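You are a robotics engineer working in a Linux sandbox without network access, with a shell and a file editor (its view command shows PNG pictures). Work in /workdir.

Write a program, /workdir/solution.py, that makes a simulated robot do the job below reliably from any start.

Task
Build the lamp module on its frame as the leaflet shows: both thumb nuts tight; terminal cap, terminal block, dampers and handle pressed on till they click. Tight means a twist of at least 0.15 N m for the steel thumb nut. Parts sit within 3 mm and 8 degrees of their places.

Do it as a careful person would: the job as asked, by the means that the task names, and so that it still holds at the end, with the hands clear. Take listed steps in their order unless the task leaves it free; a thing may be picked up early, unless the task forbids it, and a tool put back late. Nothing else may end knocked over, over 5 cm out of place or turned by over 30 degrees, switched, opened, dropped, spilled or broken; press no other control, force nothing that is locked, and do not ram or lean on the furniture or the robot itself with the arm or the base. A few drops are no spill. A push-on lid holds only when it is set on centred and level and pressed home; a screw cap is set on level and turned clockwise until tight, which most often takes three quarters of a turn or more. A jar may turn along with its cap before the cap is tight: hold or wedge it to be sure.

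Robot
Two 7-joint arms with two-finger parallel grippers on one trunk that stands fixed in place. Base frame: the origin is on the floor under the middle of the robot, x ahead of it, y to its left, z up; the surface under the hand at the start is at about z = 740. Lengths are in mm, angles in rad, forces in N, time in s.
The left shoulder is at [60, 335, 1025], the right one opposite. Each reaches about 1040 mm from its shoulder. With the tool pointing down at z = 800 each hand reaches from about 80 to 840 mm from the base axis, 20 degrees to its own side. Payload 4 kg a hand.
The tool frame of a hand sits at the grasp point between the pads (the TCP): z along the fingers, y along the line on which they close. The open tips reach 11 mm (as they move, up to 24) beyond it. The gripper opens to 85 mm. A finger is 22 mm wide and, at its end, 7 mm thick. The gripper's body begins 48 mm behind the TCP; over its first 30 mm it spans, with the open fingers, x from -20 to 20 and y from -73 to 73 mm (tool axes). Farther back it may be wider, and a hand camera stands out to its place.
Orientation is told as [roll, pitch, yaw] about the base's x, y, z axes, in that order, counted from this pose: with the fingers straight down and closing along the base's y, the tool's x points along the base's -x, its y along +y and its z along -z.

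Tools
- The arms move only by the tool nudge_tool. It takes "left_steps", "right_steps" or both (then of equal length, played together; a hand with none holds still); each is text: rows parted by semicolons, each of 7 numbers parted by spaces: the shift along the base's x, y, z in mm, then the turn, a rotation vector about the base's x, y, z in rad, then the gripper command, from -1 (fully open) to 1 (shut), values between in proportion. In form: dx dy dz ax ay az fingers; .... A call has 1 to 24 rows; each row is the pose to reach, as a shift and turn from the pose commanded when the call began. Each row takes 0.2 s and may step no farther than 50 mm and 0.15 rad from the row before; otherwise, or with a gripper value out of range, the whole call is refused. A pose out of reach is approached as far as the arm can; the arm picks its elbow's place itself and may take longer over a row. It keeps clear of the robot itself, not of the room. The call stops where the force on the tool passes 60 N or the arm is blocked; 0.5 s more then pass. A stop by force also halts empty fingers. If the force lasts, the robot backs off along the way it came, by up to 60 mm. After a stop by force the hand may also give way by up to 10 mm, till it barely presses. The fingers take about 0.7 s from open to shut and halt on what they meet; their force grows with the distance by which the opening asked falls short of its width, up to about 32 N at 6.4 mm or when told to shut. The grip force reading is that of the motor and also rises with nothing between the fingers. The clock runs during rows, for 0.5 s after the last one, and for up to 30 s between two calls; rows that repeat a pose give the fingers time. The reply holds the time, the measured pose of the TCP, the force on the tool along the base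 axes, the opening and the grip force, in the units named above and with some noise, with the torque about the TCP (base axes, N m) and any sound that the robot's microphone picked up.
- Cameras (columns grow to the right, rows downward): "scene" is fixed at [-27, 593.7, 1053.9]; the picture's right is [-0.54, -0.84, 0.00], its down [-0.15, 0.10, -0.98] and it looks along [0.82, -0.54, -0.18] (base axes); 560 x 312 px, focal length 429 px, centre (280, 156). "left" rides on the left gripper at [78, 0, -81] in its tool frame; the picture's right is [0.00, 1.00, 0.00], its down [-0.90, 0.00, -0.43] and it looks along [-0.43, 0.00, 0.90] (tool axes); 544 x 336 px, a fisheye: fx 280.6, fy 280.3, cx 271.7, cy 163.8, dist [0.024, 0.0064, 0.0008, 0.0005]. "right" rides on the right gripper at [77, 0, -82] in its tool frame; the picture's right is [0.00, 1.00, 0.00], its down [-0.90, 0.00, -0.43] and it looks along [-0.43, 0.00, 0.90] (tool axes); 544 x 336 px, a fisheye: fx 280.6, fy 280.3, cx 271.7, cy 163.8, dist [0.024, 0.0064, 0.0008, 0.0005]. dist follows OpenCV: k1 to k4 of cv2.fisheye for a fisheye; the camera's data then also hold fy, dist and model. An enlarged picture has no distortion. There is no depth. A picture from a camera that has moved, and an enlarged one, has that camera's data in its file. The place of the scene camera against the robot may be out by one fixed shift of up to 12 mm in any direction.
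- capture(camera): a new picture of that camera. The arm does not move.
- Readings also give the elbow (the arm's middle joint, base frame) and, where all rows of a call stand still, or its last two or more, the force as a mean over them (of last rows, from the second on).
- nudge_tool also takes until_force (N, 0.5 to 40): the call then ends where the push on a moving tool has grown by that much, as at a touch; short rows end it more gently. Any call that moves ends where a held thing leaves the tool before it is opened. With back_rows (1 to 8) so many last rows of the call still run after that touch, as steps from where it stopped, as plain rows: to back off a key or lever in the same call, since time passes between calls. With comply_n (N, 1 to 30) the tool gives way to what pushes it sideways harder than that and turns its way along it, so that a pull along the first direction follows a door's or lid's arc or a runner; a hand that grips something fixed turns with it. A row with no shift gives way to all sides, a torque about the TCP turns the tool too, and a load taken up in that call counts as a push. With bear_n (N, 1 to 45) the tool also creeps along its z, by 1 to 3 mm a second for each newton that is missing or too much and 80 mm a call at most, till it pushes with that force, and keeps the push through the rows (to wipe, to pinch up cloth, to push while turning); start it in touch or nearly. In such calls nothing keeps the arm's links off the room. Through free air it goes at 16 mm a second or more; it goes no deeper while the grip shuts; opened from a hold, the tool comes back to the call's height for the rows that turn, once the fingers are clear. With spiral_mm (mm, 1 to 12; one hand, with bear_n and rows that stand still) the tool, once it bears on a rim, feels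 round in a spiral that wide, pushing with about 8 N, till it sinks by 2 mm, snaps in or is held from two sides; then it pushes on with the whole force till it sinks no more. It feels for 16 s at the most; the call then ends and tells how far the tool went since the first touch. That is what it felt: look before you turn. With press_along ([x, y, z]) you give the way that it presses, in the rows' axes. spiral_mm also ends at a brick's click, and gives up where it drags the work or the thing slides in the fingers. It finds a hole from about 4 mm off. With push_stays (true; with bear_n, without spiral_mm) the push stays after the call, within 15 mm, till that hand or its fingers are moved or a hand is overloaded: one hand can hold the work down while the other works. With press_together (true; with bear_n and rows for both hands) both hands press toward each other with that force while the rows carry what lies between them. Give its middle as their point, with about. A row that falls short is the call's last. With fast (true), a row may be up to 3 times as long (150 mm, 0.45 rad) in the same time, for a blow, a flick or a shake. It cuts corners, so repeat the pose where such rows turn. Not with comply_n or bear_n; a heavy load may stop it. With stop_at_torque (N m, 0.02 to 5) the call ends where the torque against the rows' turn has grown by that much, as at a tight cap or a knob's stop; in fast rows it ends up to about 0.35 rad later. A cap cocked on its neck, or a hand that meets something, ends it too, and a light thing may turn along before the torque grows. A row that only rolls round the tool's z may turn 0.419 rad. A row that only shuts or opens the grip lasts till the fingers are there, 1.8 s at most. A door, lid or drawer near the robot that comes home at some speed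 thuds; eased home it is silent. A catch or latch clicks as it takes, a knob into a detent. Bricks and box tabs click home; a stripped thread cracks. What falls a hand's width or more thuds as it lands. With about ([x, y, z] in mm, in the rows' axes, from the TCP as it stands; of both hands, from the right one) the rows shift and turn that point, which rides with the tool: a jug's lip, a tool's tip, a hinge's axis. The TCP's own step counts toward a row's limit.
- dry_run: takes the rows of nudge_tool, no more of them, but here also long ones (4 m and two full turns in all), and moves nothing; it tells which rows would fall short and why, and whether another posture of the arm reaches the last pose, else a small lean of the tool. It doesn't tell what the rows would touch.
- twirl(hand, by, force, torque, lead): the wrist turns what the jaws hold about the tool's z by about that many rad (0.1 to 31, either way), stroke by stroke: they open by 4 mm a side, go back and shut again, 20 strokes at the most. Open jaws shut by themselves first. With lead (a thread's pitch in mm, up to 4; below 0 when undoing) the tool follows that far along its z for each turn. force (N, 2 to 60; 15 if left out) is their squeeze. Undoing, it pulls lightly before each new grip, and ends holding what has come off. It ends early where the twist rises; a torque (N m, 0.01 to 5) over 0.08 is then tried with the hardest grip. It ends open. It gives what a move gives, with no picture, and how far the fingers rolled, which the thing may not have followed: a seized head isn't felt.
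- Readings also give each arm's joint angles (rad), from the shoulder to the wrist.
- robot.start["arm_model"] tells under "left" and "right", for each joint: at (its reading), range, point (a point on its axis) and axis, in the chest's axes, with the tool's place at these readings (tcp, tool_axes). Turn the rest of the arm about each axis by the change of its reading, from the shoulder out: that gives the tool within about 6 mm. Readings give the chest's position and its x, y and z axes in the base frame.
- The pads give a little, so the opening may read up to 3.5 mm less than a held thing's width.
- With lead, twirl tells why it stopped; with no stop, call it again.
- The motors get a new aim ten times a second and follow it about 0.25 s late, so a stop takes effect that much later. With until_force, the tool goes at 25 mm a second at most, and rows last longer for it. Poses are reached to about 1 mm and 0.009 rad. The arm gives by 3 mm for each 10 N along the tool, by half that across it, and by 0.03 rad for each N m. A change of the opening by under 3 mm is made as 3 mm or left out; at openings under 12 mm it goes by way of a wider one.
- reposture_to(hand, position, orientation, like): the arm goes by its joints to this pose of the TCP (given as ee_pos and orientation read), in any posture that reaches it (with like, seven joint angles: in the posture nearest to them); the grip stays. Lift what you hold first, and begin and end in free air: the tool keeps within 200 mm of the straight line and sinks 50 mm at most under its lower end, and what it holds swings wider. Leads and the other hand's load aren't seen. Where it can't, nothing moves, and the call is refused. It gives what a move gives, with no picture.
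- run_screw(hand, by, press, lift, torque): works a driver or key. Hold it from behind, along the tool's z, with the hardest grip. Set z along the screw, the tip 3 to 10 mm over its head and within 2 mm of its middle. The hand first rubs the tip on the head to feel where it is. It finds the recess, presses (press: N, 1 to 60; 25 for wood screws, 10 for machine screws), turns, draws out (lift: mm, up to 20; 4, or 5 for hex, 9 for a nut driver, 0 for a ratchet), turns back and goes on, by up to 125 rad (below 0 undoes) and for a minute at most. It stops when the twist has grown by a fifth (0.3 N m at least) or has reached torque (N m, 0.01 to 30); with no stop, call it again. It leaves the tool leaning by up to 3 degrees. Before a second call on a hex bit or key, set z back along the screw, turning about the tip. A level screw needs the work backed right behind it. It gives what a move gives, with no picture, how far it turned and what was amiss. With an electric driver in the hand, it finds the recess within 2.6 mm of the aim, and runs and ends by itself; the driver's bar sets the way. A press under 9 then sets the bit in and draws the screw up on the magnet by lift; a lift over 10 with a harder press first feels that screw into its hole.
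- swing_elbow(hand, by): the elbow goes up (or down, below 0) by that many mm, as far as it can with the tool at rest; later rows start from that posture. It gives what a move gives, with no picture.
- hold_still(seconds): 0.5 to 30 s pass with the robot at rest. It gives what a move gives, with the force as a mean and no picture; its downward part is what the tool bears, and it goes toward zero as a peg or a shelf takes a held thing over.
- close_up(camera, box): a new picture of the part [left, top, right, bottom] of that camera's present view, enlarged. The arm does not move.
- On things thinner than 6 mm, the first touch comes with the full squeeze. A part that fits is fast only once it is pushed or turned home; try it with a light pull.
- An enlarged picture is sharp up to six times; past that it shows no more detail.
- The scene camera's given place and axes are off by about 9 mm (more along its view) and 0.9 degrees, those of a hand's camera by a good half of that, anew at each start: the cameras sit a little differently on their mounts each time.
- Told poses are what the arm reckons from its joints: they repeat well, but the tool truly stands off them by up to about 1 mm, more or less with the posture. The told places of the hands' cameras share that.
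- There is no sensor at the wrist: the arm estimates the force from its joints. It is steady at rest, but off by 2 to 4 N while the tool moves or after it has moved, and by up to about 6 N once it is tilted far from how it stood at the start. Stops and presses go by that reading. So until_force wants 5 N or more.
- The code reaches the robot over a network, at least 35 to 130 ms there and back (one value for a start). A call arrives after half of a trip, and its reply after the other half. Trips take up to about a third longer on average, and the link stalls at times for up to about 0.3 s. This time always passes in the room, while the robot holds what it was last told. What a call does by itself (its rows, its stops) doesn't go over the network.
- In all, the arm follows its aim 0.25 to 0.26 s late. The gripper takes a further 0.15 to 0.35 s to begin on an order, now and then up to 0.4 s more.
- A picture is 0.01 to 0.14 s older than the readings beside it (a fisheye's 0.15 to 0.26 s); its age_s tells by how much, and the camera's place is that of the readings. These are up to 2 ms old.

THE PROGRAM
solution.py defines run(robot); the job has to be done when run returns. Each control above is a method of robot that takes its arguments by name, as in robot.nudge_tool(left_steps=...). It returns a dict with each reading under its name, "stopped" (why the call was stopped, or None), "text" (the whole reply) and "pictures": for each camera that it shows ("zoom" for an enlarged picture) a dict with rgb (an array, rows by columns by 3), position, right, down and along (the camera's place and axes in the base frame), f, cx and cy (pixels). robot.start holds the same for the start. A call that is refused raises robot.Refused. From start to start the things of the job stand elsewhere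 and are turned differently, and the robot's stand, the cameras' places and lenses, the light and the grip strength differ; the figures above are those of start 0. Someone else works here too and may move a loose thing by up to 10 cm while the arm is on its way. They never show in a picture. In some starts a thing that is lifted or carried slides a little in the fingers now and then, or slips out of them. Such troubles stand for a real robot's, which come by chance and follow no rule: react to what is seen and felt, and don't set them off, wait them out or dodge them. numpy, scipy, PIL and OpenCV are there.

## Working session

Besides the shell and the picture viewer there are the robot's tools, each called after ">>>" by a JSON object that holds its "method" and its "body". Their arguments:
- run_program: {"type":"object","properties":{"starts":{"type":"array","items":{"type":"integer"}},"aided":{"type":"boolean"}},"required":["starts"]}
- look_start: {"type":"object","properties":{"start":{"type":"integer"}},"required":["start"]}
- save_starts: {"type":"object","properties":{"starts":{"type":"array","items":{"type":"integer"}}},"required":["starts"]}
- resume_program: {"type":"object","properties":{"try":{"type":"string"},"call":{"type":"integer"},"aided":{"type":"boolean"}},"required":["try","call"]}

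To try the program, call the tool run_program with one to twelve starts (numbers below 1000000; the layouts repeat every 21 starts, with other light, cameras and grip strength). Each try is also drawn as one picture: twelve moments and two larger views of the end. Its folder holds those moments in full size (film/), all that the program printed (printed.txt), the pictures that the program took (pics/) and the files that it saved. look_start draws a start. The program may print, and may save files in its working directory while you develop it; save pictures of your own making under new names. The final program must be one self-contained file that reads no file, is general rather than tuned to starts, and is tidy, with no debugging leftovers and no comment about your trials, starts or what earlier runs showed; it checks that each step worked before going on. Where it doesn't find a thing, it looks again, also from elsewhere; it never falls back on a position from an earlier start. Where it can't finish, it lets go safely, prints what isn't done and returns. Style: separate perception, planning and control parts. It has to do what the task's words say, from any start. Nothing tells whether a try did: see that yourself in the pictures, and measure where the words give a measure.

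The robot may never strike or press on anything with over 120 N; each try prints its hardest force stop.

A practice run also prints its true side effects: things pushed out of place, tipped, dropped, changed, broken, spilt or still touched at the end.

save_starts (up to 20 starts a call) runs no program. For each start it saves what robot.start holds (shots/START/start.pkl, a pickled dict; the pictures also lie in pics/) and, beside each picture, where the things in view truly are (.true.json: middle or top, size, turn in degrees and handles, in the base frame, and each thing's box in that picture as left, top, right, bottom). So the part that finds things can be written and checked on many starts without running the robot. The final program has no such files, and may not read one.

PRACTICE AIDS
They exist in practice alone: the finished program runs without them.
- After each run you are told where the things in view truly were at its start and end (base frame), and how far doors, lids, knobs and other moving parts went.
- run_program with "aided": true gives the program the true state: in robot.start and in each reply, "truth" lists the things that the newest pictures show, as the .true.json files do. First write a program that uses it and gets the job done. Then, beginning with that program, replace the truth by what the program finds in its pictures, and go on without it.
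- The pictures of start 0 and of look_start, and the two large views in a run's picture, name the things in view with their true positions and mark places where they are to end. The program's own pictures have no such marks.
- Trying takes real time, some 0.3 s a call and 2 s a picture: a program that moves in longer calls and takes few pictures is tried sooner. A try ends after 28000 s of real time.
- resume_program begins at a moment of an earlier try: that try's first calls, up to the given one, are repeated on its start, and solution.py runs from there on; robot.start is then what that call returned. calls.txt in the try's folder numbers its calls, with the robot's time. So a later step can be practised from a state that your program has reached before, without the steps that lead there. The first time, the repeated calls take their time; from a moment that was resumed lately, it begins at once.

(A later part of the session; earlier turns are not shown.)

```bash
cd /workdir; cat src/e_stray.py src/e_xmeasure.py src/g_arm.py
```

```text
# ======================================================================================================
# Perception: a part that has been pushed or has fallen, and may lie anyhow
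# ======================================================================================================

STRAY_REACH = 24        # so far from the spot that is looked at it may lie


def stray_spots(views, kind, things):
    """Where the kind's colours show apart from all these things, the largest patches first."""
    found, alike_in_colour = [], [thing.points for thing in things if {*thing.kind.colours} & {*kind.colours}]
    for view in views:
        for blot in view.blots(kind.colours, 3, 7, view.cover(alike_in_colour, 4)):
            rim = view.at_height(blot, TABLE + 8)
            area = cv2.contourArea(rim[:, :2].astype(np.float32))
            if area > 35 and np.ptp(rim, axis=0).max() < 2 * np.ptp(kind.shape.points, axis=0).max() + 25:
                found.append((area * (1 if view.contains(blot).all() else 0.2), rim.mean(0)))
    return [spot for _, spot in sorted(found, key=lambda patch: -patch[0])]


def leads_to(kind, bench, views):
    """Poses near which a missing part may lie, the likeliest first: where it was seen, where its colours show, the stands."""
    spots = stray_spots(views, kind, bench.things())[:12]
    spots += [apply(stand.place, (x, y, 0)) for stand in bench.stands() for y in (-22, 22) for x in (-66, -22, 22, 66)]
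    leads = [lead for lead in bench.leads if lead.kind is kind]
    for spot in spots:
        if all(norm(spot[:2] - lead.middle[:2]) > 0.7 * STRAY_REACH for lead in leads):
            leads.append(Thing(kind, upright(*spot[:2], TABLE)))
    return leads


def shifts_of(place, shifts):
    """Shifts along the base's axes, as changes of a pose."""
    changes = np.tile(np.eye(4), (len(shifts), 1, 1))
    changes[:, :3, 3] = shifts @ place[:3, :3]
    return changes


def lying_guesses(view, kind, spot, tip, floor):
    """The poses round a spot that a view from above suggests for a part which is tipped so."""
    shifts = grid((STRAY_REACH, 1.5), (STRAY_REACH, 1.5), (0, 1))
    tint = cv2.blur(view.mask(kind.colours).astype(np.float32), (15, 15))
    tried = []
    for yaw in headings(kind, tip):
        place = upright(*spot[:2], floor, yaw) @ kind.lying(tip)
        scores = match_edges(view, kind.shape, inverse(view.camera) @ place, shifts_of(place, shifts), 1.0)
        inside = np.vstack([(body.mean(0) + body[::len(body) // 6]) / 2 for body in kind.shape.bodies[:3]])
        pixels = view.project((apply(place, inside) + shifts[:, None]).reshape(-1, 3)).reshape(len(shifts), -1, 2)
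        scores *= np.minimum(0.2 + 2 * sample(tint, pixels).mean(1), 1)
        tried.append((scores.max(), pose(shifts[scores.argmax()]) @ place))
    return [tried[k] for k in peaks(np.array([score for score, _ in tried]))[:4]]


def settle(views, kind, place, others):
    """Lets a rough pose shift, rise and tilt, less from round to round, to where its edges suit the views best."""
    scatter = np.random.default_rng(0).normal(size=(1500, 6)) * [2.5, 2.5, 7, 0.2, 0.2, 0.08]
    scatter *= np.linspace(0, 1.3, len(scatter))[:, None]
    for share in (1, 0.7, 0.45, 0.25):
        about = pose(apply(place, kind.centre))
        changes = inverse(place) @ about @ poses(share * scatter) @ inverse(about) @ place
        scores = sum(match_edges(view, kind.shape, inverse(view.camera) @ place, changes, 0.5 + share, view.screens(others))
                     for view in views)
        place = place @ changes[scores.argmax()]
    return locate(views, kind.shape, place, [2, 2, 2, 0.1, 0.1, 0.1], others, about=pose(apply(place, kind.centre)))[0]


def evidence(views, thing, others):
    """How much more of the thing's edges the views show than chance would, in mm, and the share of them that they show."""
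    traces = [Trace(view, thing.kind.shape, inverse(view.camera) @ thing.place, view.screens(others), 0.6) for view in views]
    supports = [trace.support(np.zeros(len(trace.edges))) for trace in traces]
    surplus = sum((support - 0.5).sum() * 6 / trace.scale for support, trace in zip(supports, traces))
    return surplus, np.hstack([0, *supports]).mean()


def squared_up(thing):
    """The handiest of the poses that look alike, and flat on the bench top if it is nearly so."""
    kind, place = thing.kind, thing.place
    if kind is SCREEN and place[2, 2] < 0:
        place = place @ pose(2 * kind.centre, OVER)
    if kind.is_round:
        place = upright(*place[:3, 3], np.arctan2(place[1, 2], place[0, 2])) @ pose(turn=(0, tilt_of(place), 0))
    for tip, way in itertools.product((STANDING, *kind.tips), kind.turns):
        off = place @ way @ inverse(kind.lying(tip))
        if tilt_of(off) < 0.06 and off[2, 3] < TABLE + 1.5:
            return upright(*apply(place, kind.centre)[:2], TABLE, yaw_of(off)) @ kind.lying(tip)
    return raised(place, max(TABLE - kind.lowest(place), 0))


def find_stray(views, lead, things):
    """The part that lies near a lead, or None.  The first view is from above, the others from the sides."""
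    kind, spot = lead.kind, lead.middle
    others = [thing.solid for thing in things if norm(thing.middle[:2] - spot[:2]) < 130]
    raised_floor = any(overlaps(thing, lead, 20) for thing in things if thing.kind in (FRAME, HOLDER))
    tips = [STANDING, *kind.tips]
    if raised_floor:
        tips += [tuple(share * np.array(tip)) for tip in kind.tips if tip != OVER for share in (0.5, 1.5)]
    guesses = [guess for tip in tips for floor in ((0, 14) if raised_floor else (0,))
               for guess in lying_guesses(views[0], kind, spot, tip, TABLE + floor)]
    found = []
    for _, place in [(1, lead.place)] + sorted(guesses, key=lambda guess: -guess[0])[:20]:
        thing = Thing(kind, settle(views, kind, place, others))
        surplus, support = evidence(views, thing, others)
        is_new = all(norm(thing.middle - other.middle) > 8 for other in things if other.kind is kind)
        if support > 0.5 and is_new and kind.lowest(thing.place) > TABLE - 3.5 and colour_share(views[0], thing) > 0.25:
            found.append((surplus, Thing(kind, squared_up(thing))))
    return max(found, key=lambda sighting: sighting[0])[1] if found else None


# ======================================================================================================
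# Perception: measuring from close by with the camera of an arm
# ======================================================================================================

class Eyes:
    """Takes enlarged pictures and corrects the poses in the bench's record by them."""

    def __init__(self, bench):
        self.bench = bench

    def _in_the_way(self, arm, thing):
        return self.bench.solids(thing.middle, thing, 130) + ([arm.held.solid] if arm.load and arm.load.kind is not FRAME else [])

    def see_frame(self, arm):
        """Measures where the frame stands, and the first time with each arm, how high the bench top seems."""
        frame = self.bench.frame
        view = arm.look_at(frame.points, 5)
        guess = upright(*frame.place[:2, 3], TABLE, yaw_of(frame.place))
        for search in (plane_search(4.5, 0.04, 1.0, 0.01), plane_search(18, 0.2, 1.5, 0.02)):
            place, support = locate([view], FRAME_SHAPE, guess, [8, 8, 0.3 if arm.levelled else 2, 0.003, 0.003, 0.1],
                                    self._in_the_way(arm, frame), search, tries=3)
            if support > 0.48:
                break
        else:
            raise Trouble("the frame is not where it was")
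        if not arm.levelled:
            arm.level(TABLE - place[2, 3])
            place[2, 3] = TABLE
        self.bench.place_frame(place)

    def see_thing(self, arm, thing, spread, search=None, margin=8):
        """Measures the pose of a part that is expected within `spread` of its recorded one."""
        view = arm.look_at(thing.points, margin)
        spread = np.array(spread) * [1, 1, 1, 1, 1, 1e-3 if thing.kind.is_round and tilt_of(thing.place) < 0.2 else 1]
        place, support = locate([view], thing.kind.shape, thing.place, spread, self._in_the_way(arm, thing), search, tries=3)
        if support < 0.42:
            self.bench.doubt(thing)
            raise Trouble(f"the {thing.kind.name} is not where it was")
        thing.place = place

    def see_before_grip(self, arm, thing):
        if thing.kind is FRAME:
            return self.see_frame(arm)
        turn = 0 if thing.kind.is_round and tilt_of(thing.place) < 0.2 else 0.05
        return self.see_thing(arm, thing, [3, 3, 0.3, 0.003, 0.003, 0.06], plane_search(3, turn))

    def see_gripped(self, arm, thing, part_tool):
        """Measures a thing that the closing fingers have centred and squared between them."""
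        if thing.kind is FRAME:
            return self.see_frame(arm)
        pads = pose((0, 0, tip_depth(arm.gap) - 5))
        off = inverse(arm.tool @ pads) @ thing.place @ part_tool @ pads
        thing.place = arm.tool @ pads @ pose(off[:3, 3] * (1, 0, 1), turn_of(off) * (0, 1, 0)) @ inverse(part_tool @ pads)
        return self.see_thing(arm, thing, [1.5, 1.5, 0.2, 0.02, 0.02, 0.05], margin=4)

    def see_load(self, arm):
        """Checks how the part lies between the fingers, in which it may have slid."""
        load = arm.load
        view = arm.look_at(arm.held.points, 8)
        guess = view.tool @ load.place
        pads = upright(*apply(view.tool, (0, 0, tip_depth(arm.gap) - 5)), yaw_of(view.tool @ DOWN))
        slides = grid((0, 1), (0, 1), (6, 1), (0, 1), (0.3, 0.04), (0, 1)) - (0, 0, 4, 0, 0, 0)
        stayed = locate([view], load.kind.shape, guess, [0.5, 0.4, 0.15, 0.01, 0.015, 0.01], about=pads)
        slid = locate([view], load.kind.shape, guess, [0.3, 0.4, 5, 0.01, 0.2, 0.01], search=slides, about=pads, tries=3)
        place, support = slid if slid[1] > stayed[1] + 0.06 else stayed
        if support < 0.4:
            raise Trouble(f"the {load.kind.name} is not seen in the hand")
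        load.place = inverse(view.tool) @ place

    def see_seat(self, arm, seat):
        """Where the seat of the part in the hand is now.  The cap's goes by the lamp, which has some play on the frame."""
        self.see_frame(arm)
        goal = self.bench.frame.place @ seat
        if arm.load.kind is not CAP:
            return goal
        mounted = self.bench.mounted()
        lamp = next(thing for thing in mounted if thing.kind is LAMP)
        view = arm.look_at(apply(lamp.place, circle(0, 0, 40, 14)), 8)
        others = [thing.solid for thing in [*mounted, arm.held] if thing is not lamp]
        return locate([view], LAMP_SHAPE, lamp.place, [1, 1, 0.3, 0.005, 0.005, 1e-4], others)[0] @ inverse(lamp.place) @ goal

    def see_in_seat(self, arm, thing, seat, play=0.5):
        """Measures a part that was let go in its seat.  Returns the seat's pose."""
        height = thing.place[2, 3] - (self.bench.frame.place @ seat)[2, 3]
        self.see_frame(arm)
        goal = self.bench.frame.place @ seat
        thing.place = raised(goal, height)
        rises = np.outer(np.arange(-1, thing.kind.entry + 1) - height, [0, 0, 1, 0, 0, 0])
        self.see_thing(arm, thing, [play, play, 3, play / 25, play / 25, 0.02], rises, margin=6)
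        return goal


# ======================================================================================================
# Control: one arm with its gripper and camera
# ======================================================================================================

TIGHT = 0.25            # N m: the twist asked for, with room for what the reading may be off


def finger_command(gap):
    return float(np.clip(1 - gap / 42.5, -1, 1))


def straight_path(side, start, goal, step):
    """Tool poses along a line, turning the way round that the last joint allows and leaning where reach asks for it."""
    ends = []
    for tool in (start, goal):
        yaw = middle_yaw(side, tool) + wrist_roll(side, tool)
        ends.append([*tool[:3, 3], *turn_of(tool @ DOWN @ upright(0, 0, 0, -yaw))[:2], yaw])
    change = np.subtract(ends[1], ends[0])
    count = int(max(norm(change[:3]) / step, (norm(change[3:5]) + abs(change[5])) / 0.11)) + 1
    path = [pose(v[:3], (*v[3:5], 0)) @ upright(0, 0, 0, v[5]) @ DOWN for v in np.linspace(*ends, count + 1)[1:]]
    return list(within_reach(side, path, WRIST_REACH + 5)[0])


class Arm:
    CLEAR = TABLE + 135     # at this height of the TCP the empty hand passes over everything

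    def __init__(self, robot, side):
        self.robot, self.side = robot, side
        self.lens = robot.start["pictures"][side]
        self.clicks = 0         # how many were heard during its calls
        self.load = None        # the part that it holds, with its pose in the tool's axes
        self.datum = 0.0        # added to told heights, so that the camera sees the bench top at TABLE
        self.levelled = False
        self._read(robot.start)
        self.fingers = finger_command(self.gap)
        self.told_mount = self.mount = inverse(self.tool) @ told_camera(self.lens)
        self.settled = True

    def _read(self, reply):
        turn = Rotation.from_euler("xyz", reply[self.side + "_orientation"]).as_rotvec()
        self.tool = raised(pose(reply[self.side + "_ee_pos"], turn) @ DOWN, self.datum)
        self.gap = reply[self.side + "_finger_gap"]
        self.force = np.array(reply[self.side + "_ft_force"], float)

    @property
    def held(self):
        """The load as it stands in the room."""
        return Thing(self.load.kind, self.tool @ self.load.place)

    def holds(self, width):
        return abs(self.gap + 1 - width) < 3.5

    def call(self, control, **arguments):
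        try:
            reply = getattr(self.robot, control)(**arguments)
        except self.robot.Refused as refusal:
            raise Trouble(f"{control} was refused: {refusal}") from refusal
        self.clicks += any(line.startswith("heard") and ("snap" in line or "click" in line) for line in reply["text"].splitlines())
        if control != "close_up":
            self._read(reply)
            self.settled = control == "hold_still"
        return reply

    def play(self, rows, **options):
        """Plays rows of shift, turn and gripper command from where the tool stands."""
        text = ";".join(" ".join(f"{v:.4f}" for v in row) for row in rows)
        self.fingers = rows[-1][6]
        return self.call("nudge_tool", **{self.side + "_steps": text}, **options)

    def row_to(self, goal):
        return (*(goal[:3, 3] - self.tool[:3, 3]), *turn_of(goal @ inverse(self.tool)), self.fingers)

    def move(self, *goals, step=45, **options):
        """Goes in straight lines through the goals, which have to be reached."""
        path = [self.tool]
        for goal in goals:
            if not np.allclose(goal, path[-1]):
                path += straight_path(self.side, path[-1], goal, step)
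                path.append(path[-1])
        for first in range(1, len(path), 24):
            stopped = self.play([self.row_to(goal) for goal in path[first:first + 24]], **options)["stopped"]
            if stopped:
                raise Trouble(f"the {self.side} hand was stopped: {stopped}")
        if norm(self.tool[:3, 3] - path[-1][:3, 3]) > 6:
            raise Trouble(f"the {self.side} hand fell short")

    def lift(self, height):
        """Goes straight up, slowly at first, also from a touch."""
        rises = np.unique(np.minimum([4, 8, 12, 16, 24, *range(40, 400, 25)], height))
        stopped = self.play([(0, 0, rise, 0, 0, 0, self.fingers) for rise in (*rises, height)])["stopped"]
        if stopped:
            raise Trouble(f"the {self.side} hand was stopped: {stopped}")

    def travel(self, goal, height=CLEAR, step=45, gap=None):
        """Goes up, sets the fingers to that gap, goes across and down."""
        if gap is not None and abs(gap - self.gap) > 0.5:
            self.move(at_least(self.tool, height), step=step)
            self.open_to(gap)
        self.move(at_least(self.tool, height), at_least(goal, height), goal, step=step)

    def park(self):
        rest = upright(470, 430 * SIDES[self.side], 930, 2.75 * SIDES[self.side]) @ DOWN
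        if norm(self.tool[:3, 3] - rest[:3, 3]) > 10:
            self.travel(rest)

    def line_up(self, goal):
        """Makes good what friction in the joints left of a move from above, by coming down anew."""
        goal = within_reach(self.side, goal, WRIST_REACH + 5)[0][0]
        for _ in range(3):
            if norm(self.tool[:2, 3] - goal[:2, 3]) < 0.25 and norm(turn_of(goal @ inverse(self.tool))) < 0.008:
                return
            self.play([self.row_to(raised(goal, up)) for up in (3, 6, 6, 4, 2, 0, 0)])

    def lower(self, depth, force, step=1.0):
        """Goes straight down until it touches with that force."""
        count = min(int(depth / step) + 1, 24)
        return self.play([(0, 0, -depth * (k + 1) / count, 0, 0, 0, self.fingers) for k in range(count)], until_force=force)

    def land(self, depth):
        """Goes straight down to what lies about so far below, until another push gets no farther."""
        near = self.tool[2, 3] - depth + 20
        for _ in range(8):
            height = self.tool[2, 3]
            self.lower(*((height - near, 8, 5) if height > near + 10 else (28, 6, 1.2)))
            if height - self.tool[2, 3] < 2.5:
                return

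    def press(self, most):
        """Presses down from a touch, harder step by step, until a click is heard or the force is `most`; then eases off.

        The outstretched arm gives outward under load, so the aim is led inward to keep the push straight.
        """
        idle, clicks, total = self.force, self.clicks, np.zeros(3)
        outward = wrist_offset(self.side, self.tool)[:2] / norm(wrist_offset(self.side, self.tool)[:2])
        for _ in range(18):
            push = self.force - idle
            if self.clicks > clicks or push[2] > most:
                break
            depth = np.clip(0.8 * (most + 1 - push[2]), 2, 4.5)
            step = np.append(0.35 * push[:2] - 0.25 * depth * outward, -depth)
            if self.play([(*step * share, 0, 0, 0, self.fingers) for share in (0.5, 1, 1, 1)])["stopped"]:
                return
            total += step
        self.play([(*-total * share, 0, 0, 0, self.fingers) for share in np.linspace(0.125, 1, 8)])

    def bear_down(self, force):
        """Presses down and keeps the push until this hand moves again."""
        self.play([(0, 0, 0, 0, 0, 0, self.fingers)] * 6, bear_n=force, press_along=[0, 0, -1], push_stays=True)

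    def stroke(self, axis, grasp, angles, torque=None):
        """One stroke at a nut: back with open fingers, shut, clockwise, open.  Tells whether that torque stopped it."""
        def rows(first, last, step, fingers):
            between = np.linspace(first, last, int(np.ceil(abs(last - first) / step)) + 1)[1:]
            return [(*self.row_to(axis @ upright(0, 0, 0, angle) @ grasp.part_tool)[:6], fingers) for angle in between]

        opened = finger_command(grasp.release_gap)
        back = rows(wrap(yaw_of(self.tool @ DOWN) - yaw_of(axis @ grasp.part_tool @ DOWN)), angles[0], 0.145, opened)
        back.append((*back[-1][:6], 1.0))
        if torque is None:
            turn = rows(*angles, 0.145, 1.0)
            self.play(back + turn + [(*turn[-1][:6], opened)])
            return False
        self.play(back)
        stopped = self.play(rows(*angles, 0.07, 1.0), stop_at_torque=torque)["stopped"]
        self.call("hold_still", seconds=0.5)
        self.open_to(grasp.release_gap)
        return bool(stopped)

    def tighten(self, axis, grasp, angles):
        """Turns a nut on for up to four turns, till the twist stops three strokes running.  Tells whether it did."""
        stops = 0
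        for _ in range(int(8 * np.pi / np.ptp(angles))):
            stops = stops + 1 if self.stroke(axis, grasp, angles, TIGHT) else 0
            if stops == 1:
                self.stroke(axis, grasp, angles)        # as hard as the grip allows
            if stops == 3:
                return True
        return False

    def open_to(self, gap):
        self.play([(0, 0, 0, 0, 0, 0, finger_command(gap))])

    def shut(self):
        self.open_to(0)

    def picture(self, box):
        if not self.settled:
            self.call("hold_still", seconds=0.5)
        return self.call("close_up", camera=self.side, box=[int(round(v)) for v in box])["pictures"]["zoom"]

    def view(self, box):
        return View(self.picture(box), self.told_mount, self.mount, self.gap, self.datum)

    def look_at(self, points, margin):
        """An enlarged view that holds these points with a margin (mm) round them."""
        lens, points = self.lens, apply(inverse(self.tool @ self.mount), points)
        pixels = fisheye_pixels(points, [lens["f"], lens["fy"]], [lens["cx"], lens["cy"]], lens["dist"])
        middle = np.clip((pixels.min(0) + pixels.max(0)) / 2, [100, 45], [444, 290])
        half = np.maximum(np.ptp(pixels, axis=0) / 2 + margin * lens["f"] / norm(points.mean(0)), 45)
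        half = np.maximum(half, 0.6 * half.max())
        return self.view([*np.maximum(middle - half, [50, 0]), *np.minimum(middle + half, [494, 336])])

    def level(self, rise):
        self.datum, self.tool, self.levelled = self.datum + rise, raised(self.tool, rise), True

    def calibrate(self):
        """Finds how the camera sits on the hand.  Returns the support of that fit."""
        shots, told = [], []
        for gap, box in ((17, (202, 170, 342, 320)), (64, (142, 150, 402, 336))):
            self.open_to(gap)
            shots.append((self.picture(box), self.gap))
            told.append(inverse(self.tool) @ told_camera(shots[-1][0]))
        told.append(self.told_mount)
        self.told_mount = pose(np.mean([m[:3, 3] for m in told], 0), np.mean([turn_of(m) for m in told], 0))
        views = [View(picture, self.told_mount, self.told_mount, gap) for picture, gap in shots]
        self.mount, support = fit_mount(views, self.told_mount)
        return support
```

```bash
cd /workdir; cat src/f_plan.py
```

```text
# ======================================================================================================
# Planning: reach, clearance and the choice of a grasp
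# ======================================================================================================

SIDES = {"left": 1, "right": -1}
WRIST_LENGTH = 309.5        # from the wrist joint to the TCP
WRIST_REACH = 722.0         # from the shoulder, with the elbow still a little bent
YAW_RANGE = 2.3             # either way from the middle of the last joint's range
MOST_TILT = 0.99            # of the tool from the vertical


def wrist_offset(side, tools):
    return tools[..., :3, 3] - WRIST_LENGTH * tools[..., :3, 2] - [60, 335 * SIDES[side], 1025]


def middle_yaw(side, tools):
    offset = wrist_offset(side, tools)
    return 2.75 * SIDES[side] + np.arctan2(offset[..., 1], offset[..., 0])


def wrist_roll(side, tools):
    """How far the last joint stands from the middle of its range."""
    return wrap(yaw_of(tools @ DOWN) - middle_yaw(side, tools))


def within_reach(side, tools, reach=WRIST_REACH):
    """Leans tool poses about their TCP until the arm reaches them.  Returns them with the angles that took."""
    tools, total = np.array(tools).reshape(-1, 4, 4), 0.0
    for _ in range(3):
        offset = wrist_offset(side, tools)
        distance = np.linalg.norm(offset, axis=1, keepdims=True)
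        axis = np.cross(tools[:, :3, 2], offset / distance)
        turn = axis / ((axis ** 2).sum(1, keepdims=True) + 1e-3) * np.maximum(distance - reach, 0) / WRIST_LENGTH
        tools[:, :3, :3] = Rotation.from_rotvec(turn).as_matrix() @ tools[:, :3, :3]
        total = total + np.linalg.norm(turn, axis=1)
    return tools, total


def posture_costs(side, tools, most_lean):
    """The nearest poses that the arm reaches, and how awkward each is; infinite where it can't be done."""
    distance = np.linalg.norm(wrist_offset(side, tools), axis=-1).ravel()
    reached, lean = within_reach(side, tools)
    offset, roll = wrist_offset(side, reached), np.abs(wrist_roll(side, reached))
    outward = (reached[:, :2, 2] * offset[:, :2]).sum(1) / np.linalg.norm(offset[:, :2], axis=1)
    cost = (np.clip(distance - 690, 0, 32) / 35) ** 2 + (lean / 0.04) ** 2 + (np.maximum(roll - 1.5, 0) / 1.2) ** 2
    tilt = tilt_of(reached @ DOWN)
    cost += (np.maximum(tilt - 0.65, 0) / 0.2) ** 2
    cost[(lean > most_lean) | (roll > YAW_RANGE) | (outward < -0.4) | (tilt > MOST_TILT)] = np.inf
    return reached.reshape(tools.shape), cost.reshape(tools.shape[:-2])


def wire_points(points, spacing):
    """Points along all edges of a convex solid."""
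    corners = ConvexHull(points).simplices
    pairs = np.unique(np.sort(np.vstack([corners[:, :2], corners[:, 1:], corners[:, ::2]]), axis=1), axis=0)
    return np.vstack([np.linspace(a, b, int(norm(b - a) / spacing) + 2) for a, b in points[pairs]])


@functools.lru_cache(maxsize=64)
def hand_cloud(*gaps):
    """Points that outline the hand at each of these openings, in tool axes."""
    clouds = [wire_points(solid, spacing) for gap in gaps for s in BOTH
              for solid, spacing in zip(finger_solids(gap, s, corner=0), (2.5, 2.5, 4, 6))]
    cloud = np.vstack(clouds + [wire_points(solid, 9) for solid in HAND_BODY])
    return cloud[np.unique((cloud / 1.5).round(), axis=0, return_index=True)[1]]


class Relief:
    """The heights of all that stands round a site, grown by several margins."""

    CELL, HALF = 0.5, 160
    MARGINS = ((0.5, 0.5), (1.5, 1.2), (3.0, 1.8), (6.0, 2.4))      # sideways and upward
    COSTS = (0.0, 0.4, 1.5, 4.0, np.inf)                            # by the number of margins broken

    def __init__(self, spot, obstacles):
        self.corner = spot[:2] - self.HALF
        heights = np.full((int(2 * self.HALF / self.CELL),) * 2, TABLE, np.float32)
        for shape, place in obstacles:
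            for body, planes in zip(shape.bodies, shape.planes):
                self._raise(heights, apply(place, body), planes @ inverse(place))
        sizes = [2 * int(side / self.CELL) + 1 for side, _ in self.MARGINS]
        self.levels = np.dstack([cv2.dilate(heights, cv2.getStructuringElement(cv2.MORPH_ELLIPSE, (size, size))) + up
                                 for size, (_, up) in zip(sizes, self.MARGINS)])

    def _cells(self, points):
        return np.clip(((points[:, :2] - self.corner) / self.CELL).round().astype(int), 0, int(2 * self.HALF / self.CELL) - 1)

    def _raise(self, heights, points, planes):
        cells = self._cells(points)
        window = np.s_[cells[:, 0].min():cells[:, 0].max() + 1, cells[:, 1].min():cells[:, 1].max() + 1]
        spots = np.moveaxis(np.mgrid[window], 0, -1) * self.CELL + self.corner
        slant = np.where(np.abs(planes[:, 2]) < 1e-6, 1e-6, planes[:, 2])
        crossing = -(spots @ planes[:, :2].T + planes[:, 3]) / slant
        top, bottom = crossing[..., slant > 0].min(-1), crossing[..., slant < 0].max(-1)
        heights[window] = np.maximum(heights[window], np.where(top > bottom, top, -np.inf))

    def rise_needed(self, points):
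        """How far the points have to go up to keep each of the margins."""
        cells = self._cells(points)
        return (self.levels[cells[:, 0], cells[:, 1]] - points[:, 2:]).max(0)

    def cost(self, tool, cloud):
        return self.COSTS[int((self.rise_needed(apply(tool, cloud)) > 0).sum())]


@dataclasses.dataclass
class Grasp:
    """Where the tool stands on a part.  A width of zero is a touch with the shut finger tips."""
    part_tool: np.ndarray
    width: float
    cost: float

    @property
    def open_gap(self):
        return min(max(self.width + 10, 14), 85)

    @property
    def release_gap(self):
        return max(self.width + 5.4, 13) if self.width else 0


def pad_contacts(faces, lean, tips, pad_half):
    """For finger tips at these places on the faces: the area that a pad covers, and how far off its middle that lies."""
    along = np.arange(-faces.half_length, faces.half_length + 0.1)
    spots = np.array(list(itertools.product(along, [0], np.arange(faces.low + 0.25, faces.high, 0.5))))
    on_pad = (spots - tips[:, None]) @ (pose(turn=(0, lean, 0)) @ DOWN)[:3, :3]
    covered = (np.abs(on_pad[..., 0]) < pad_half) & (on_pad[..., 2] < -0.5) & (on_pad[..., 2] > -36)
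    count = covered.sum(1) + 1e-9
    off_centre = np.abs(covered @ spots[:, 0]) + 0.6 * np.abs((covered * on_pad[..., 0]).sum(1))
    return count * 0.5 * max(1, 8 / len(along)), off_centre / count


def grasp_at(faces, lean, tip, cost):
    return Grasp(faces.place @ pose(tip, (0, lean, 0)) @ DOWN @ pose((0, 0, -tip_depth(faces.width))), faces.width, cost)


@functools.lru_cache(maxsize=None)
def grasps_of(kind, most_lean=0.65):
    """The grasps that put enough of the pads on the part.  Central, upright ones that the camera sees from above are best."""
    found = []
    for faces, lean in itertools.product(kind.faces, grid((most_lean, 0.09))[:, 0]):
        offsets = [0.0] if kind is NUT else grid((faces.half_length + 6, 2 if faces.half_length < 12 else 4))[:, 0]
        tips = np.array(list(itertools.product(offsets, [0], np.arange(faces.high - 3, max(faces.low - 3, faces.high - 19), -1.5))))
        areas, off_centre = pad_contacts(faces, lean, tips, 8.5 if faces.half_length else 6.5)
        costs = 90 / areas + (off_centre / (10 if kind.fastening == "loose" else 5)) ** 2
        costs += 2 * (lean != 0) + (lean / 0.2) ** 2 if kind is NUT else (lean / 0.55) ** 2 + 0.6 * (0.66 - lean) ** 2
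        usable = (areas >= 35) & (tips[:, 2] - 11 * abs(np.sin(lean)) >= faces.floor)
        found += [grasp_at(faces, lean, tip, cost) for tip, cost in zip(tips[usable], costs[usable])]
    return found


def regrasps(faces, ends):
    """Grasps from any side, by a corner of the pads if need be, that stay off the bench top at these poses of the part."""
    ends = np.array(ends) @ faces.place
    tips = grid((faces.half_length + 9, 1), (0, 1), (faces.high / 2 + 6, 1)) + (0, 0, faces.high / 2)
    for lean in np.arange(72) * np.pi / 36:
        if tilt_of(ends @ pose(turn=(0, lean, 0))).max() > MOST_TILT:
            continue
        corners = apply(pose(turn=(0, lean, 0)), box(-11, 11, -faces.width / 2 - 6.6, faces.width / 2 + 6.6, 0, 37))
        room = np.min([apply(end, tips)[:, 2] + (corners @ end[2, :3]).min() for end in ends], 0) - TABLE
        areas, off_centre = pad_contacts(faces, lean, tips, 10.5)
        costs = 40 / areas + (off_centre / 12) ** 2 + 1 / np.maximum(room, 0.5) + 8 * (ends[:, 2, 1] ** 2).sum()
        costs[(areas < 6) | (room < 0.55)] = np.inf
        for _ in range(12):
            best = costs.argmin()
            if costs[best] < np.inf:
                yield grasp_at(faces, lean, tips[best], costs[best])
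            costs[np.linalg.norm(tips - tips[best], axis=1) < 3] = np.inf


def touch(spot, lean, cost):
    """Shut finger tips that lean by so much and bear on a spot with their lowest edge."""
    return Grasp(pose(spot, (0, lean, 0)) @ DOWN @ pose((11 * np.sign(lean), 0, -tip_depth(0))), 0.0, cost)


@dataclasses.dataclass
class Site:
    """Where a grasp has to work: the poses that the part may have there, and what stands round it."""
    places: np.ndarray
    relief: Relief
    is_pick: bool = False
    extra_costs: np.ndarray = 0.0
    sweep: tuple = (0.0,)           # the part is turned through these angles there
    other_hand: cKDTree = None

    def options(self, side, grasps):
        """Tool poses by grasp, place and angle of the sweep; costs by grasp and place."""
        places = self.places[:, None] @ np.array([upright(0, 0, 0, angle) for angle in self.sweep])
        tools = places[None] @ np.array([grasp.part_tool for grasp in grasps])[:, None, None]
        tools, costs = posture_costs(side, tools, 0.14 if self.is_pick else 0.03)
        return tools, costs.max(2) + self.extra_costs

    def crowding(self, tool, cloud):
        cost = self.relief.cost(tool, cloud)
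        if self.other_hand is not None and cost < np.inf:
            room = self.other_hand.query(apply(tool, cloud[::5]), distance_upper_bound=50)[0].min()
            cost += (max(50 - room, 0) / 15) ** 2 if room > 20 else np.inf
        return cost

    def best(self, grasp, tools, costs, bound):
        """The cheapest of one grasp's options once clearance is counted: (cost, number)."""
        cloud = hand_cloud(grasp.width, grasp.open_gap if self.is_pick else grasp.release_gap)
        best = (np.inf, 0)
        for number in np.argsort(costs):
            if costs[number] >= min(bound, best[0]):
                break
            best = min(best, (costs[number] + max(self.crowding(tool, cloud) for tool in tools[number]), number))
        return best


@dataclasses.dataclass
class Plan:
    side: str
    grasp: Grasp
    places: list        # the part's pose at each site
    cost: float

    @property
    def tool(self):
        """The tool's pose at the first site."""
        return within_reach(self.side, self.places[0] @ self.grasp.part_tool)[0][0]


def plan_grasp(grasps, sites, sides=tuple(SIDES)):
    """The best hand and grasp that work at all the sites, or None."""
    plan, bound = None, 40.0
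    options = {side: [site.options(side, grasps) for site in sites] for side in sides}
    least = [(grasp.cost + sum(costs[k].min() for _, costs in options[side]), side, k)
             for side in sides for k, grasp in enumerate(grasps)]
    for cost, side, k in sorted(least):
        if cost >= bound:
            break
        places = []
        for site, (tools, costs) in reversed(list(zip(sites, options[side]))):
            cost -= costs[k].min()
            site_cost, number = site.best(grasps[k], tools[k], costs[k], bound - cost)
            cost += site_cost
            places.insert(0, site.places[number])
            if cost >= bound:
                break
        else:
            plan, bound = Plan(side, grasps[k], places, cost), cost
    return plan


# ======================================================================================================
# Planning: the moves of the job
# ======================================================================================================

HANDY_FRAME = (660, 50, -1.68)      # place and yaw at which both hands reach all of the frame
MOST_SHIFT, MOST_TURN = 36.0, 0.33  # so far the frame may be drawn from where it stood
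STROKES = ((0.7, -0.7), (0.7, -0.1), (0.1, -0.7))     # from where to where a nut may be turned with one grip
ALL_ROUND = np.array([upright(0, 0, 0, k * np.pi / 12) for k in range(24)])
HOLDING_SPOTS = [(-68, 0, FLOOR), (-75, 0, FLOOR), (76, -7.15, 16), (76, -32.85, 16)]


def relief_round(bench, spot, without=None):
    return Relief(spot, bench.solids(spot, without))


def plan_lookout(side, mount, spot, distance=330):
    """A tool pose from which the camera looks down on a spot of the bench, past the fingers."""
    sight = apply(mount, distance * np.array([0, -np.sin(0.27), np.cos(0.27)]))
    for lean in np.arange(0.2, 0.8, 0.05):
        tool = pose(turn=(0, -lean, 0)) @ upright(0, 0, 0, np.pi) @ DOWN
        tool[:3, 3] = (*spot, TABLE) - apply(tool, sight)
        if norm(wrist_offset(side, tool)) < 690:
            break
    return tool


def plan_side_views(mounts, spot):
    """Hands with their poses for slanting looks at a spot, from up to four sides."""
    turns = np.array([pose(turn=(0, -lean, 0)) @ way @ DOWN for lean in (0, 0.2, 0.4, 0.6) for way in ALL_ROUND])
    options = []
    for (side, mount), bearing, slant in itertools.product(mounts.items(), np.arange(24) * np.pi / 12, (0.75, 0.6, 0.45)):
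        sight = -(TABLE + 205 - spot[2]) * np.array([np.tan(slant) * np.cos(bearing), np.tan(slant) * np.sin(bearing), 1])
        tools = turns.copy()
        tools[:, :3, 3] = spot - sight - turns[:, :3, :3] @ mount[:3, 3]
        across, down, along = (sight @ (tools @ mount)[:, :3, :3]).T
        costs = posture_costs(side, tools, 0.0)[1] + (across / along) ** 2 + tilt_of(tools @ DOWN) + 12 * (0.75 - slant)
        costs[(np.abs(across) > 0.7 * along) | (np.abs(down / along + 0.2) > 0.2) | (tools[:, 2, 3] < TABLE + 118)] = np.inf
        options.append((costs.min() + (spot[1] * SIDES[side] < -100), bearing, side, tools[costs.argmin()]))
    chosen = []
    for cost, bearing, side, tool in sorted(options, key=lambda option: option[0]):
        if cost < np.inf and all(abs(wrap(bearing - other[1])) > 1.2 for other in chosen):
            chosen.append((side, bearing, tool))
    return [(side, tool) for side, _, tool in sorted(chosen[:4], key=lambda view: view[:2])]


def footprint(thing, spacing=5):
    corners = cv2.convexHull(thing.points[:, :2].astype(np.float32))[:, 0]
    return np.vstack([np.linspace(a, b, int(norm(b - a) / spacing) + 2) for a, b in zip(corners, np.roll(corners, 1, 0))])


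def plan_frame_place(bench):
    """Where to draw the frame so that the hands reach it well, clear of the other things; None if it may stay."""
    start, yaw = bench.frame.place[:2, 3], yaw_of(bench.frame.place)
    outline = apply(inverse(bench.frame.place), np.insert(footprint(bench.frame), 2, TABLE, 1))
    others = cKDTree(np.vstack([footprint(thing) for thing in bench.loose + [bench.holder] if thing]))

    def cost(change):
        x, y, heading = *(start + change[:2]), yaw + change[2]
        room = min(others.query(apply(upright(*(start + share * change[:2]), 0, yaw + share * change[2]), outline)[:, :2])[0].min()
                   for share in (0.35, 0.7, 1))
        unhandy = (max(x - HANDY_FRAME[0], 0) / 25) ** 2 + ((y - HANDY_FRAME[1]) / 40) ** 2
        unhandy += (wrap(heading - HANDY_FRAME[2], np.pi) / 0.22) ** 2
        return unhandy + (max(30 - room, 0) / 8) ** 2 + 100 * (room < 8) + norm(change[:2]) / 60 + abs(change[2])

    changes = [change for change in grid((MOST_SHIFT, 7), (MOST_SHIFT, 7), (MOST_TURN, 0.11)) if norm(change[:2]) <= MOST_SHIFT]
    best = min(changes, key=cost)
    return upright(*(start + best[:2]), TABLE, yaw + best[2]) if cost(best) < cost(np.zeros(3)) - 1.0 else None


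def seat_site(bench, kind, goal, without=None):
    """The ways in which a part may be let go in its seat; the plate also a little above it."""
    drops = (0, 2, 4, 6) if kind is PLATE else (0,)
    return Site(np.array([raised(goal @ way, drop) for drop in drops for way in kind.turns]),
                relief_round(bench, goal[:3, 3], without), extra_costs=0.3 * np.repeat(drops, kind.ways))


def pick_site(bench, thing):
    return Site(thing.ways, relief_round(bench, thing.middle, thing), is_pick=True)


def plan_transfer(bench, thing, goal):
    """Hand and grasp that take a thing from where it is to the goal, or None."""
    return plan_grasp(grasps_of(thing.kind), [pick_site(bench, thing), seat_site(bench, thing.kind, goal, thing)])


def plan_setting_in(bench, side, load, grasp, goal):
    """Which way round, and how far above its seat, a part is let go that lies so in the hand; None if that grasp won't do."""
    return plan_grasp([Grasp(inverse(load.place), grasp.width, 0.0)], [seat_site(bench, load.kind, goal)], [side])


def free_spots(bench, near, without=None, count=3):
    """Spots on the bench top with room for a hand round them, the handiest first."""
    spots = grid((120, 15), (330, 15)) + (640, 40)
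    others = cKDTree(np.vstack([footprint(thing) for thing in bench.things() if thing is not without]))
    room = others.query(spots)[0]
    frame_outline = footprint(bench.frame).astype(np.float32)
    on_frame = np.array([cv2.pointPolygonTest(frame_outline, tuple(spot), False) >= 0 for spot in spots])
    costs = np.linalg.norm(spots - near[:2], axis=1) + 8 * np.maximum(85 - room, 0) + np.maximum(spots[:, 0] - 620, 0) + 1e4 * on_frame
    return spots[np.argsort(costs)[:count]]


def plan_putting_down(bench, side, held, load, width):
    """Where to put down the part in hand: standing if that can be done, else tipped as it is."""
    tipped = pose(turn=turn_of(held.place))
    for attitude, spot in itertools.product((np.eye(4), tipped), free_spots(bench, held.middle)):
        places = upright(*spot, TABLE - held.kind.lowest(attitude)) @ ALL_ROUND @ attitude
        plan = plan_grasp([Grasp(inverse(load.place), width, 0.0)], [Site(places, relief_round(bench, spot))], [side])
        if plan:
            return plan.places[0]
    return upright(*free_spots(bench, held.middle)[0], TABLE - held.kind.lowest(tipped)) @ tipped


def plan_relaying(bench, thing):
    """A move to a free spot that stands a part up; failing that, one that lays it handier for the next.  None if there is neither."""
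    kind, pick = thing.kind, pick_site(bench, thing)
    spot = free_spots(bench, thing.middle, thing)[0]
    relief = relief_round(bench, spot, thing)
    for tips in ([STANDING], [tip for tip in kind.tips if tip != OVER]):
        plans = []
        for tip in tips:
            laid = Thing(kind, upright(*spot, TABLE) @ kind.lying(tip))
            grasps = [grasp for faces in kind.faces for ends in itertools.product(thing.ways[:4], laid.ways[:4])
                      for grasp in regrasps(faces, ends)]
            places = np.array([upright(*spot, 0) @ way @ upright(*-spot, 0) @ place for way in ALL_ROUND for place in laid.ways[:4]])
            away = 1 + places[:, 0, 2]      # with its top toward the robot it is easiest to stand up
            plans += [plan_grasp(grasps, [pick, Site(places, relief, extra_costs=4 * away)])] if grasps else []
        if any(plans):
            return min(filter(None, plans), key=lambda plan: plan.cost)
    return None


def plan_press(bench, thing, goal, sides=tuple(SIDES)):
    """Where shut finger tips press on the top of a part, once that is down in its seat."""
    top = thing.kind.height
    touches = [touch((x, y, top), 0.0, (x / 7) ** 2 + (y / 4) ** 2) for x, y in grid((8, 2), (4, 2))]
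    touches += [touch((x, y, top), lean, 0.5 + (x / 2) ** 2 + (y / 4) ** 2 + (lean / 0.4) ** 2)
                for x, y, lean in grid((4, 1), (4, 2), (0.6, 0.1)) if lean]
    return plan_grasp(touches, [Site(upright(*thing.place[:2, 3], goal[2, 3]) @ ALL_ROUND, relief_round(bench, thing.middle, thing))], sides)


def plan_turning(bench, nut):
    """The nearer hand's grasp on a nut (or None) and the longest stroke that it can make there."""
    frame = bench.frame.place
    side = "left" if nut.middle[1] > frame[1, 3] else "right"
    places = np.array([upright(*nut.place[:3, 3], yaw_of(frame) + turn) for turn in (0, np.pi)])
    relief = relief_round(bench, nut.middle, nut)
    for strokes in (STROKES[:1], STROKES[1:]):
        plans = [(plan_grasp(grasps_of(NUT), [Site(places, relief, sweep=(*stroke, 0))], [side]), stroke) for stroke in strokes]
        if any(plan for plan, _ in plans):
            return min(plans, key=lambda pair: pair[0].cost if pair[0] else np.inf)
    return None, None


def plan_holding(bench, turning, stroke):
    """Where the other hand holds down the frame's far end, clear of the hand that turns."""
    frame, cloud = bench.frame.place, hand_cloud(turning.grasp.release_gap)
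    swept = np.vstack([apply(turning.places[0] @ upright(0, 0, 0, angle) @ turning.grasp.part_tool, cloud)
                       for angle in np.linspace(*stroke, 7)])
    spots = [spot for spot in HOLDING_SPOTS if spot[0] * (inverse(frame) @ turning.places[0])[0, 3] < 0]
    site = Site(np.array([frame @ pose(spot) @ way for spot in spots for way in ALL_ROUND]),
                relief_round(bench, apply(frame, spots[0])), other_hand=cKDTree(swept))
    touches = [touch((0, 0, 3), lean, (lean / 0.6) ** 2) for lean in grid((0.8, 0.1))[:, 0]]
    return plan_grasp(touches, [site], [side for side in SIDES if side != turning.side])
```

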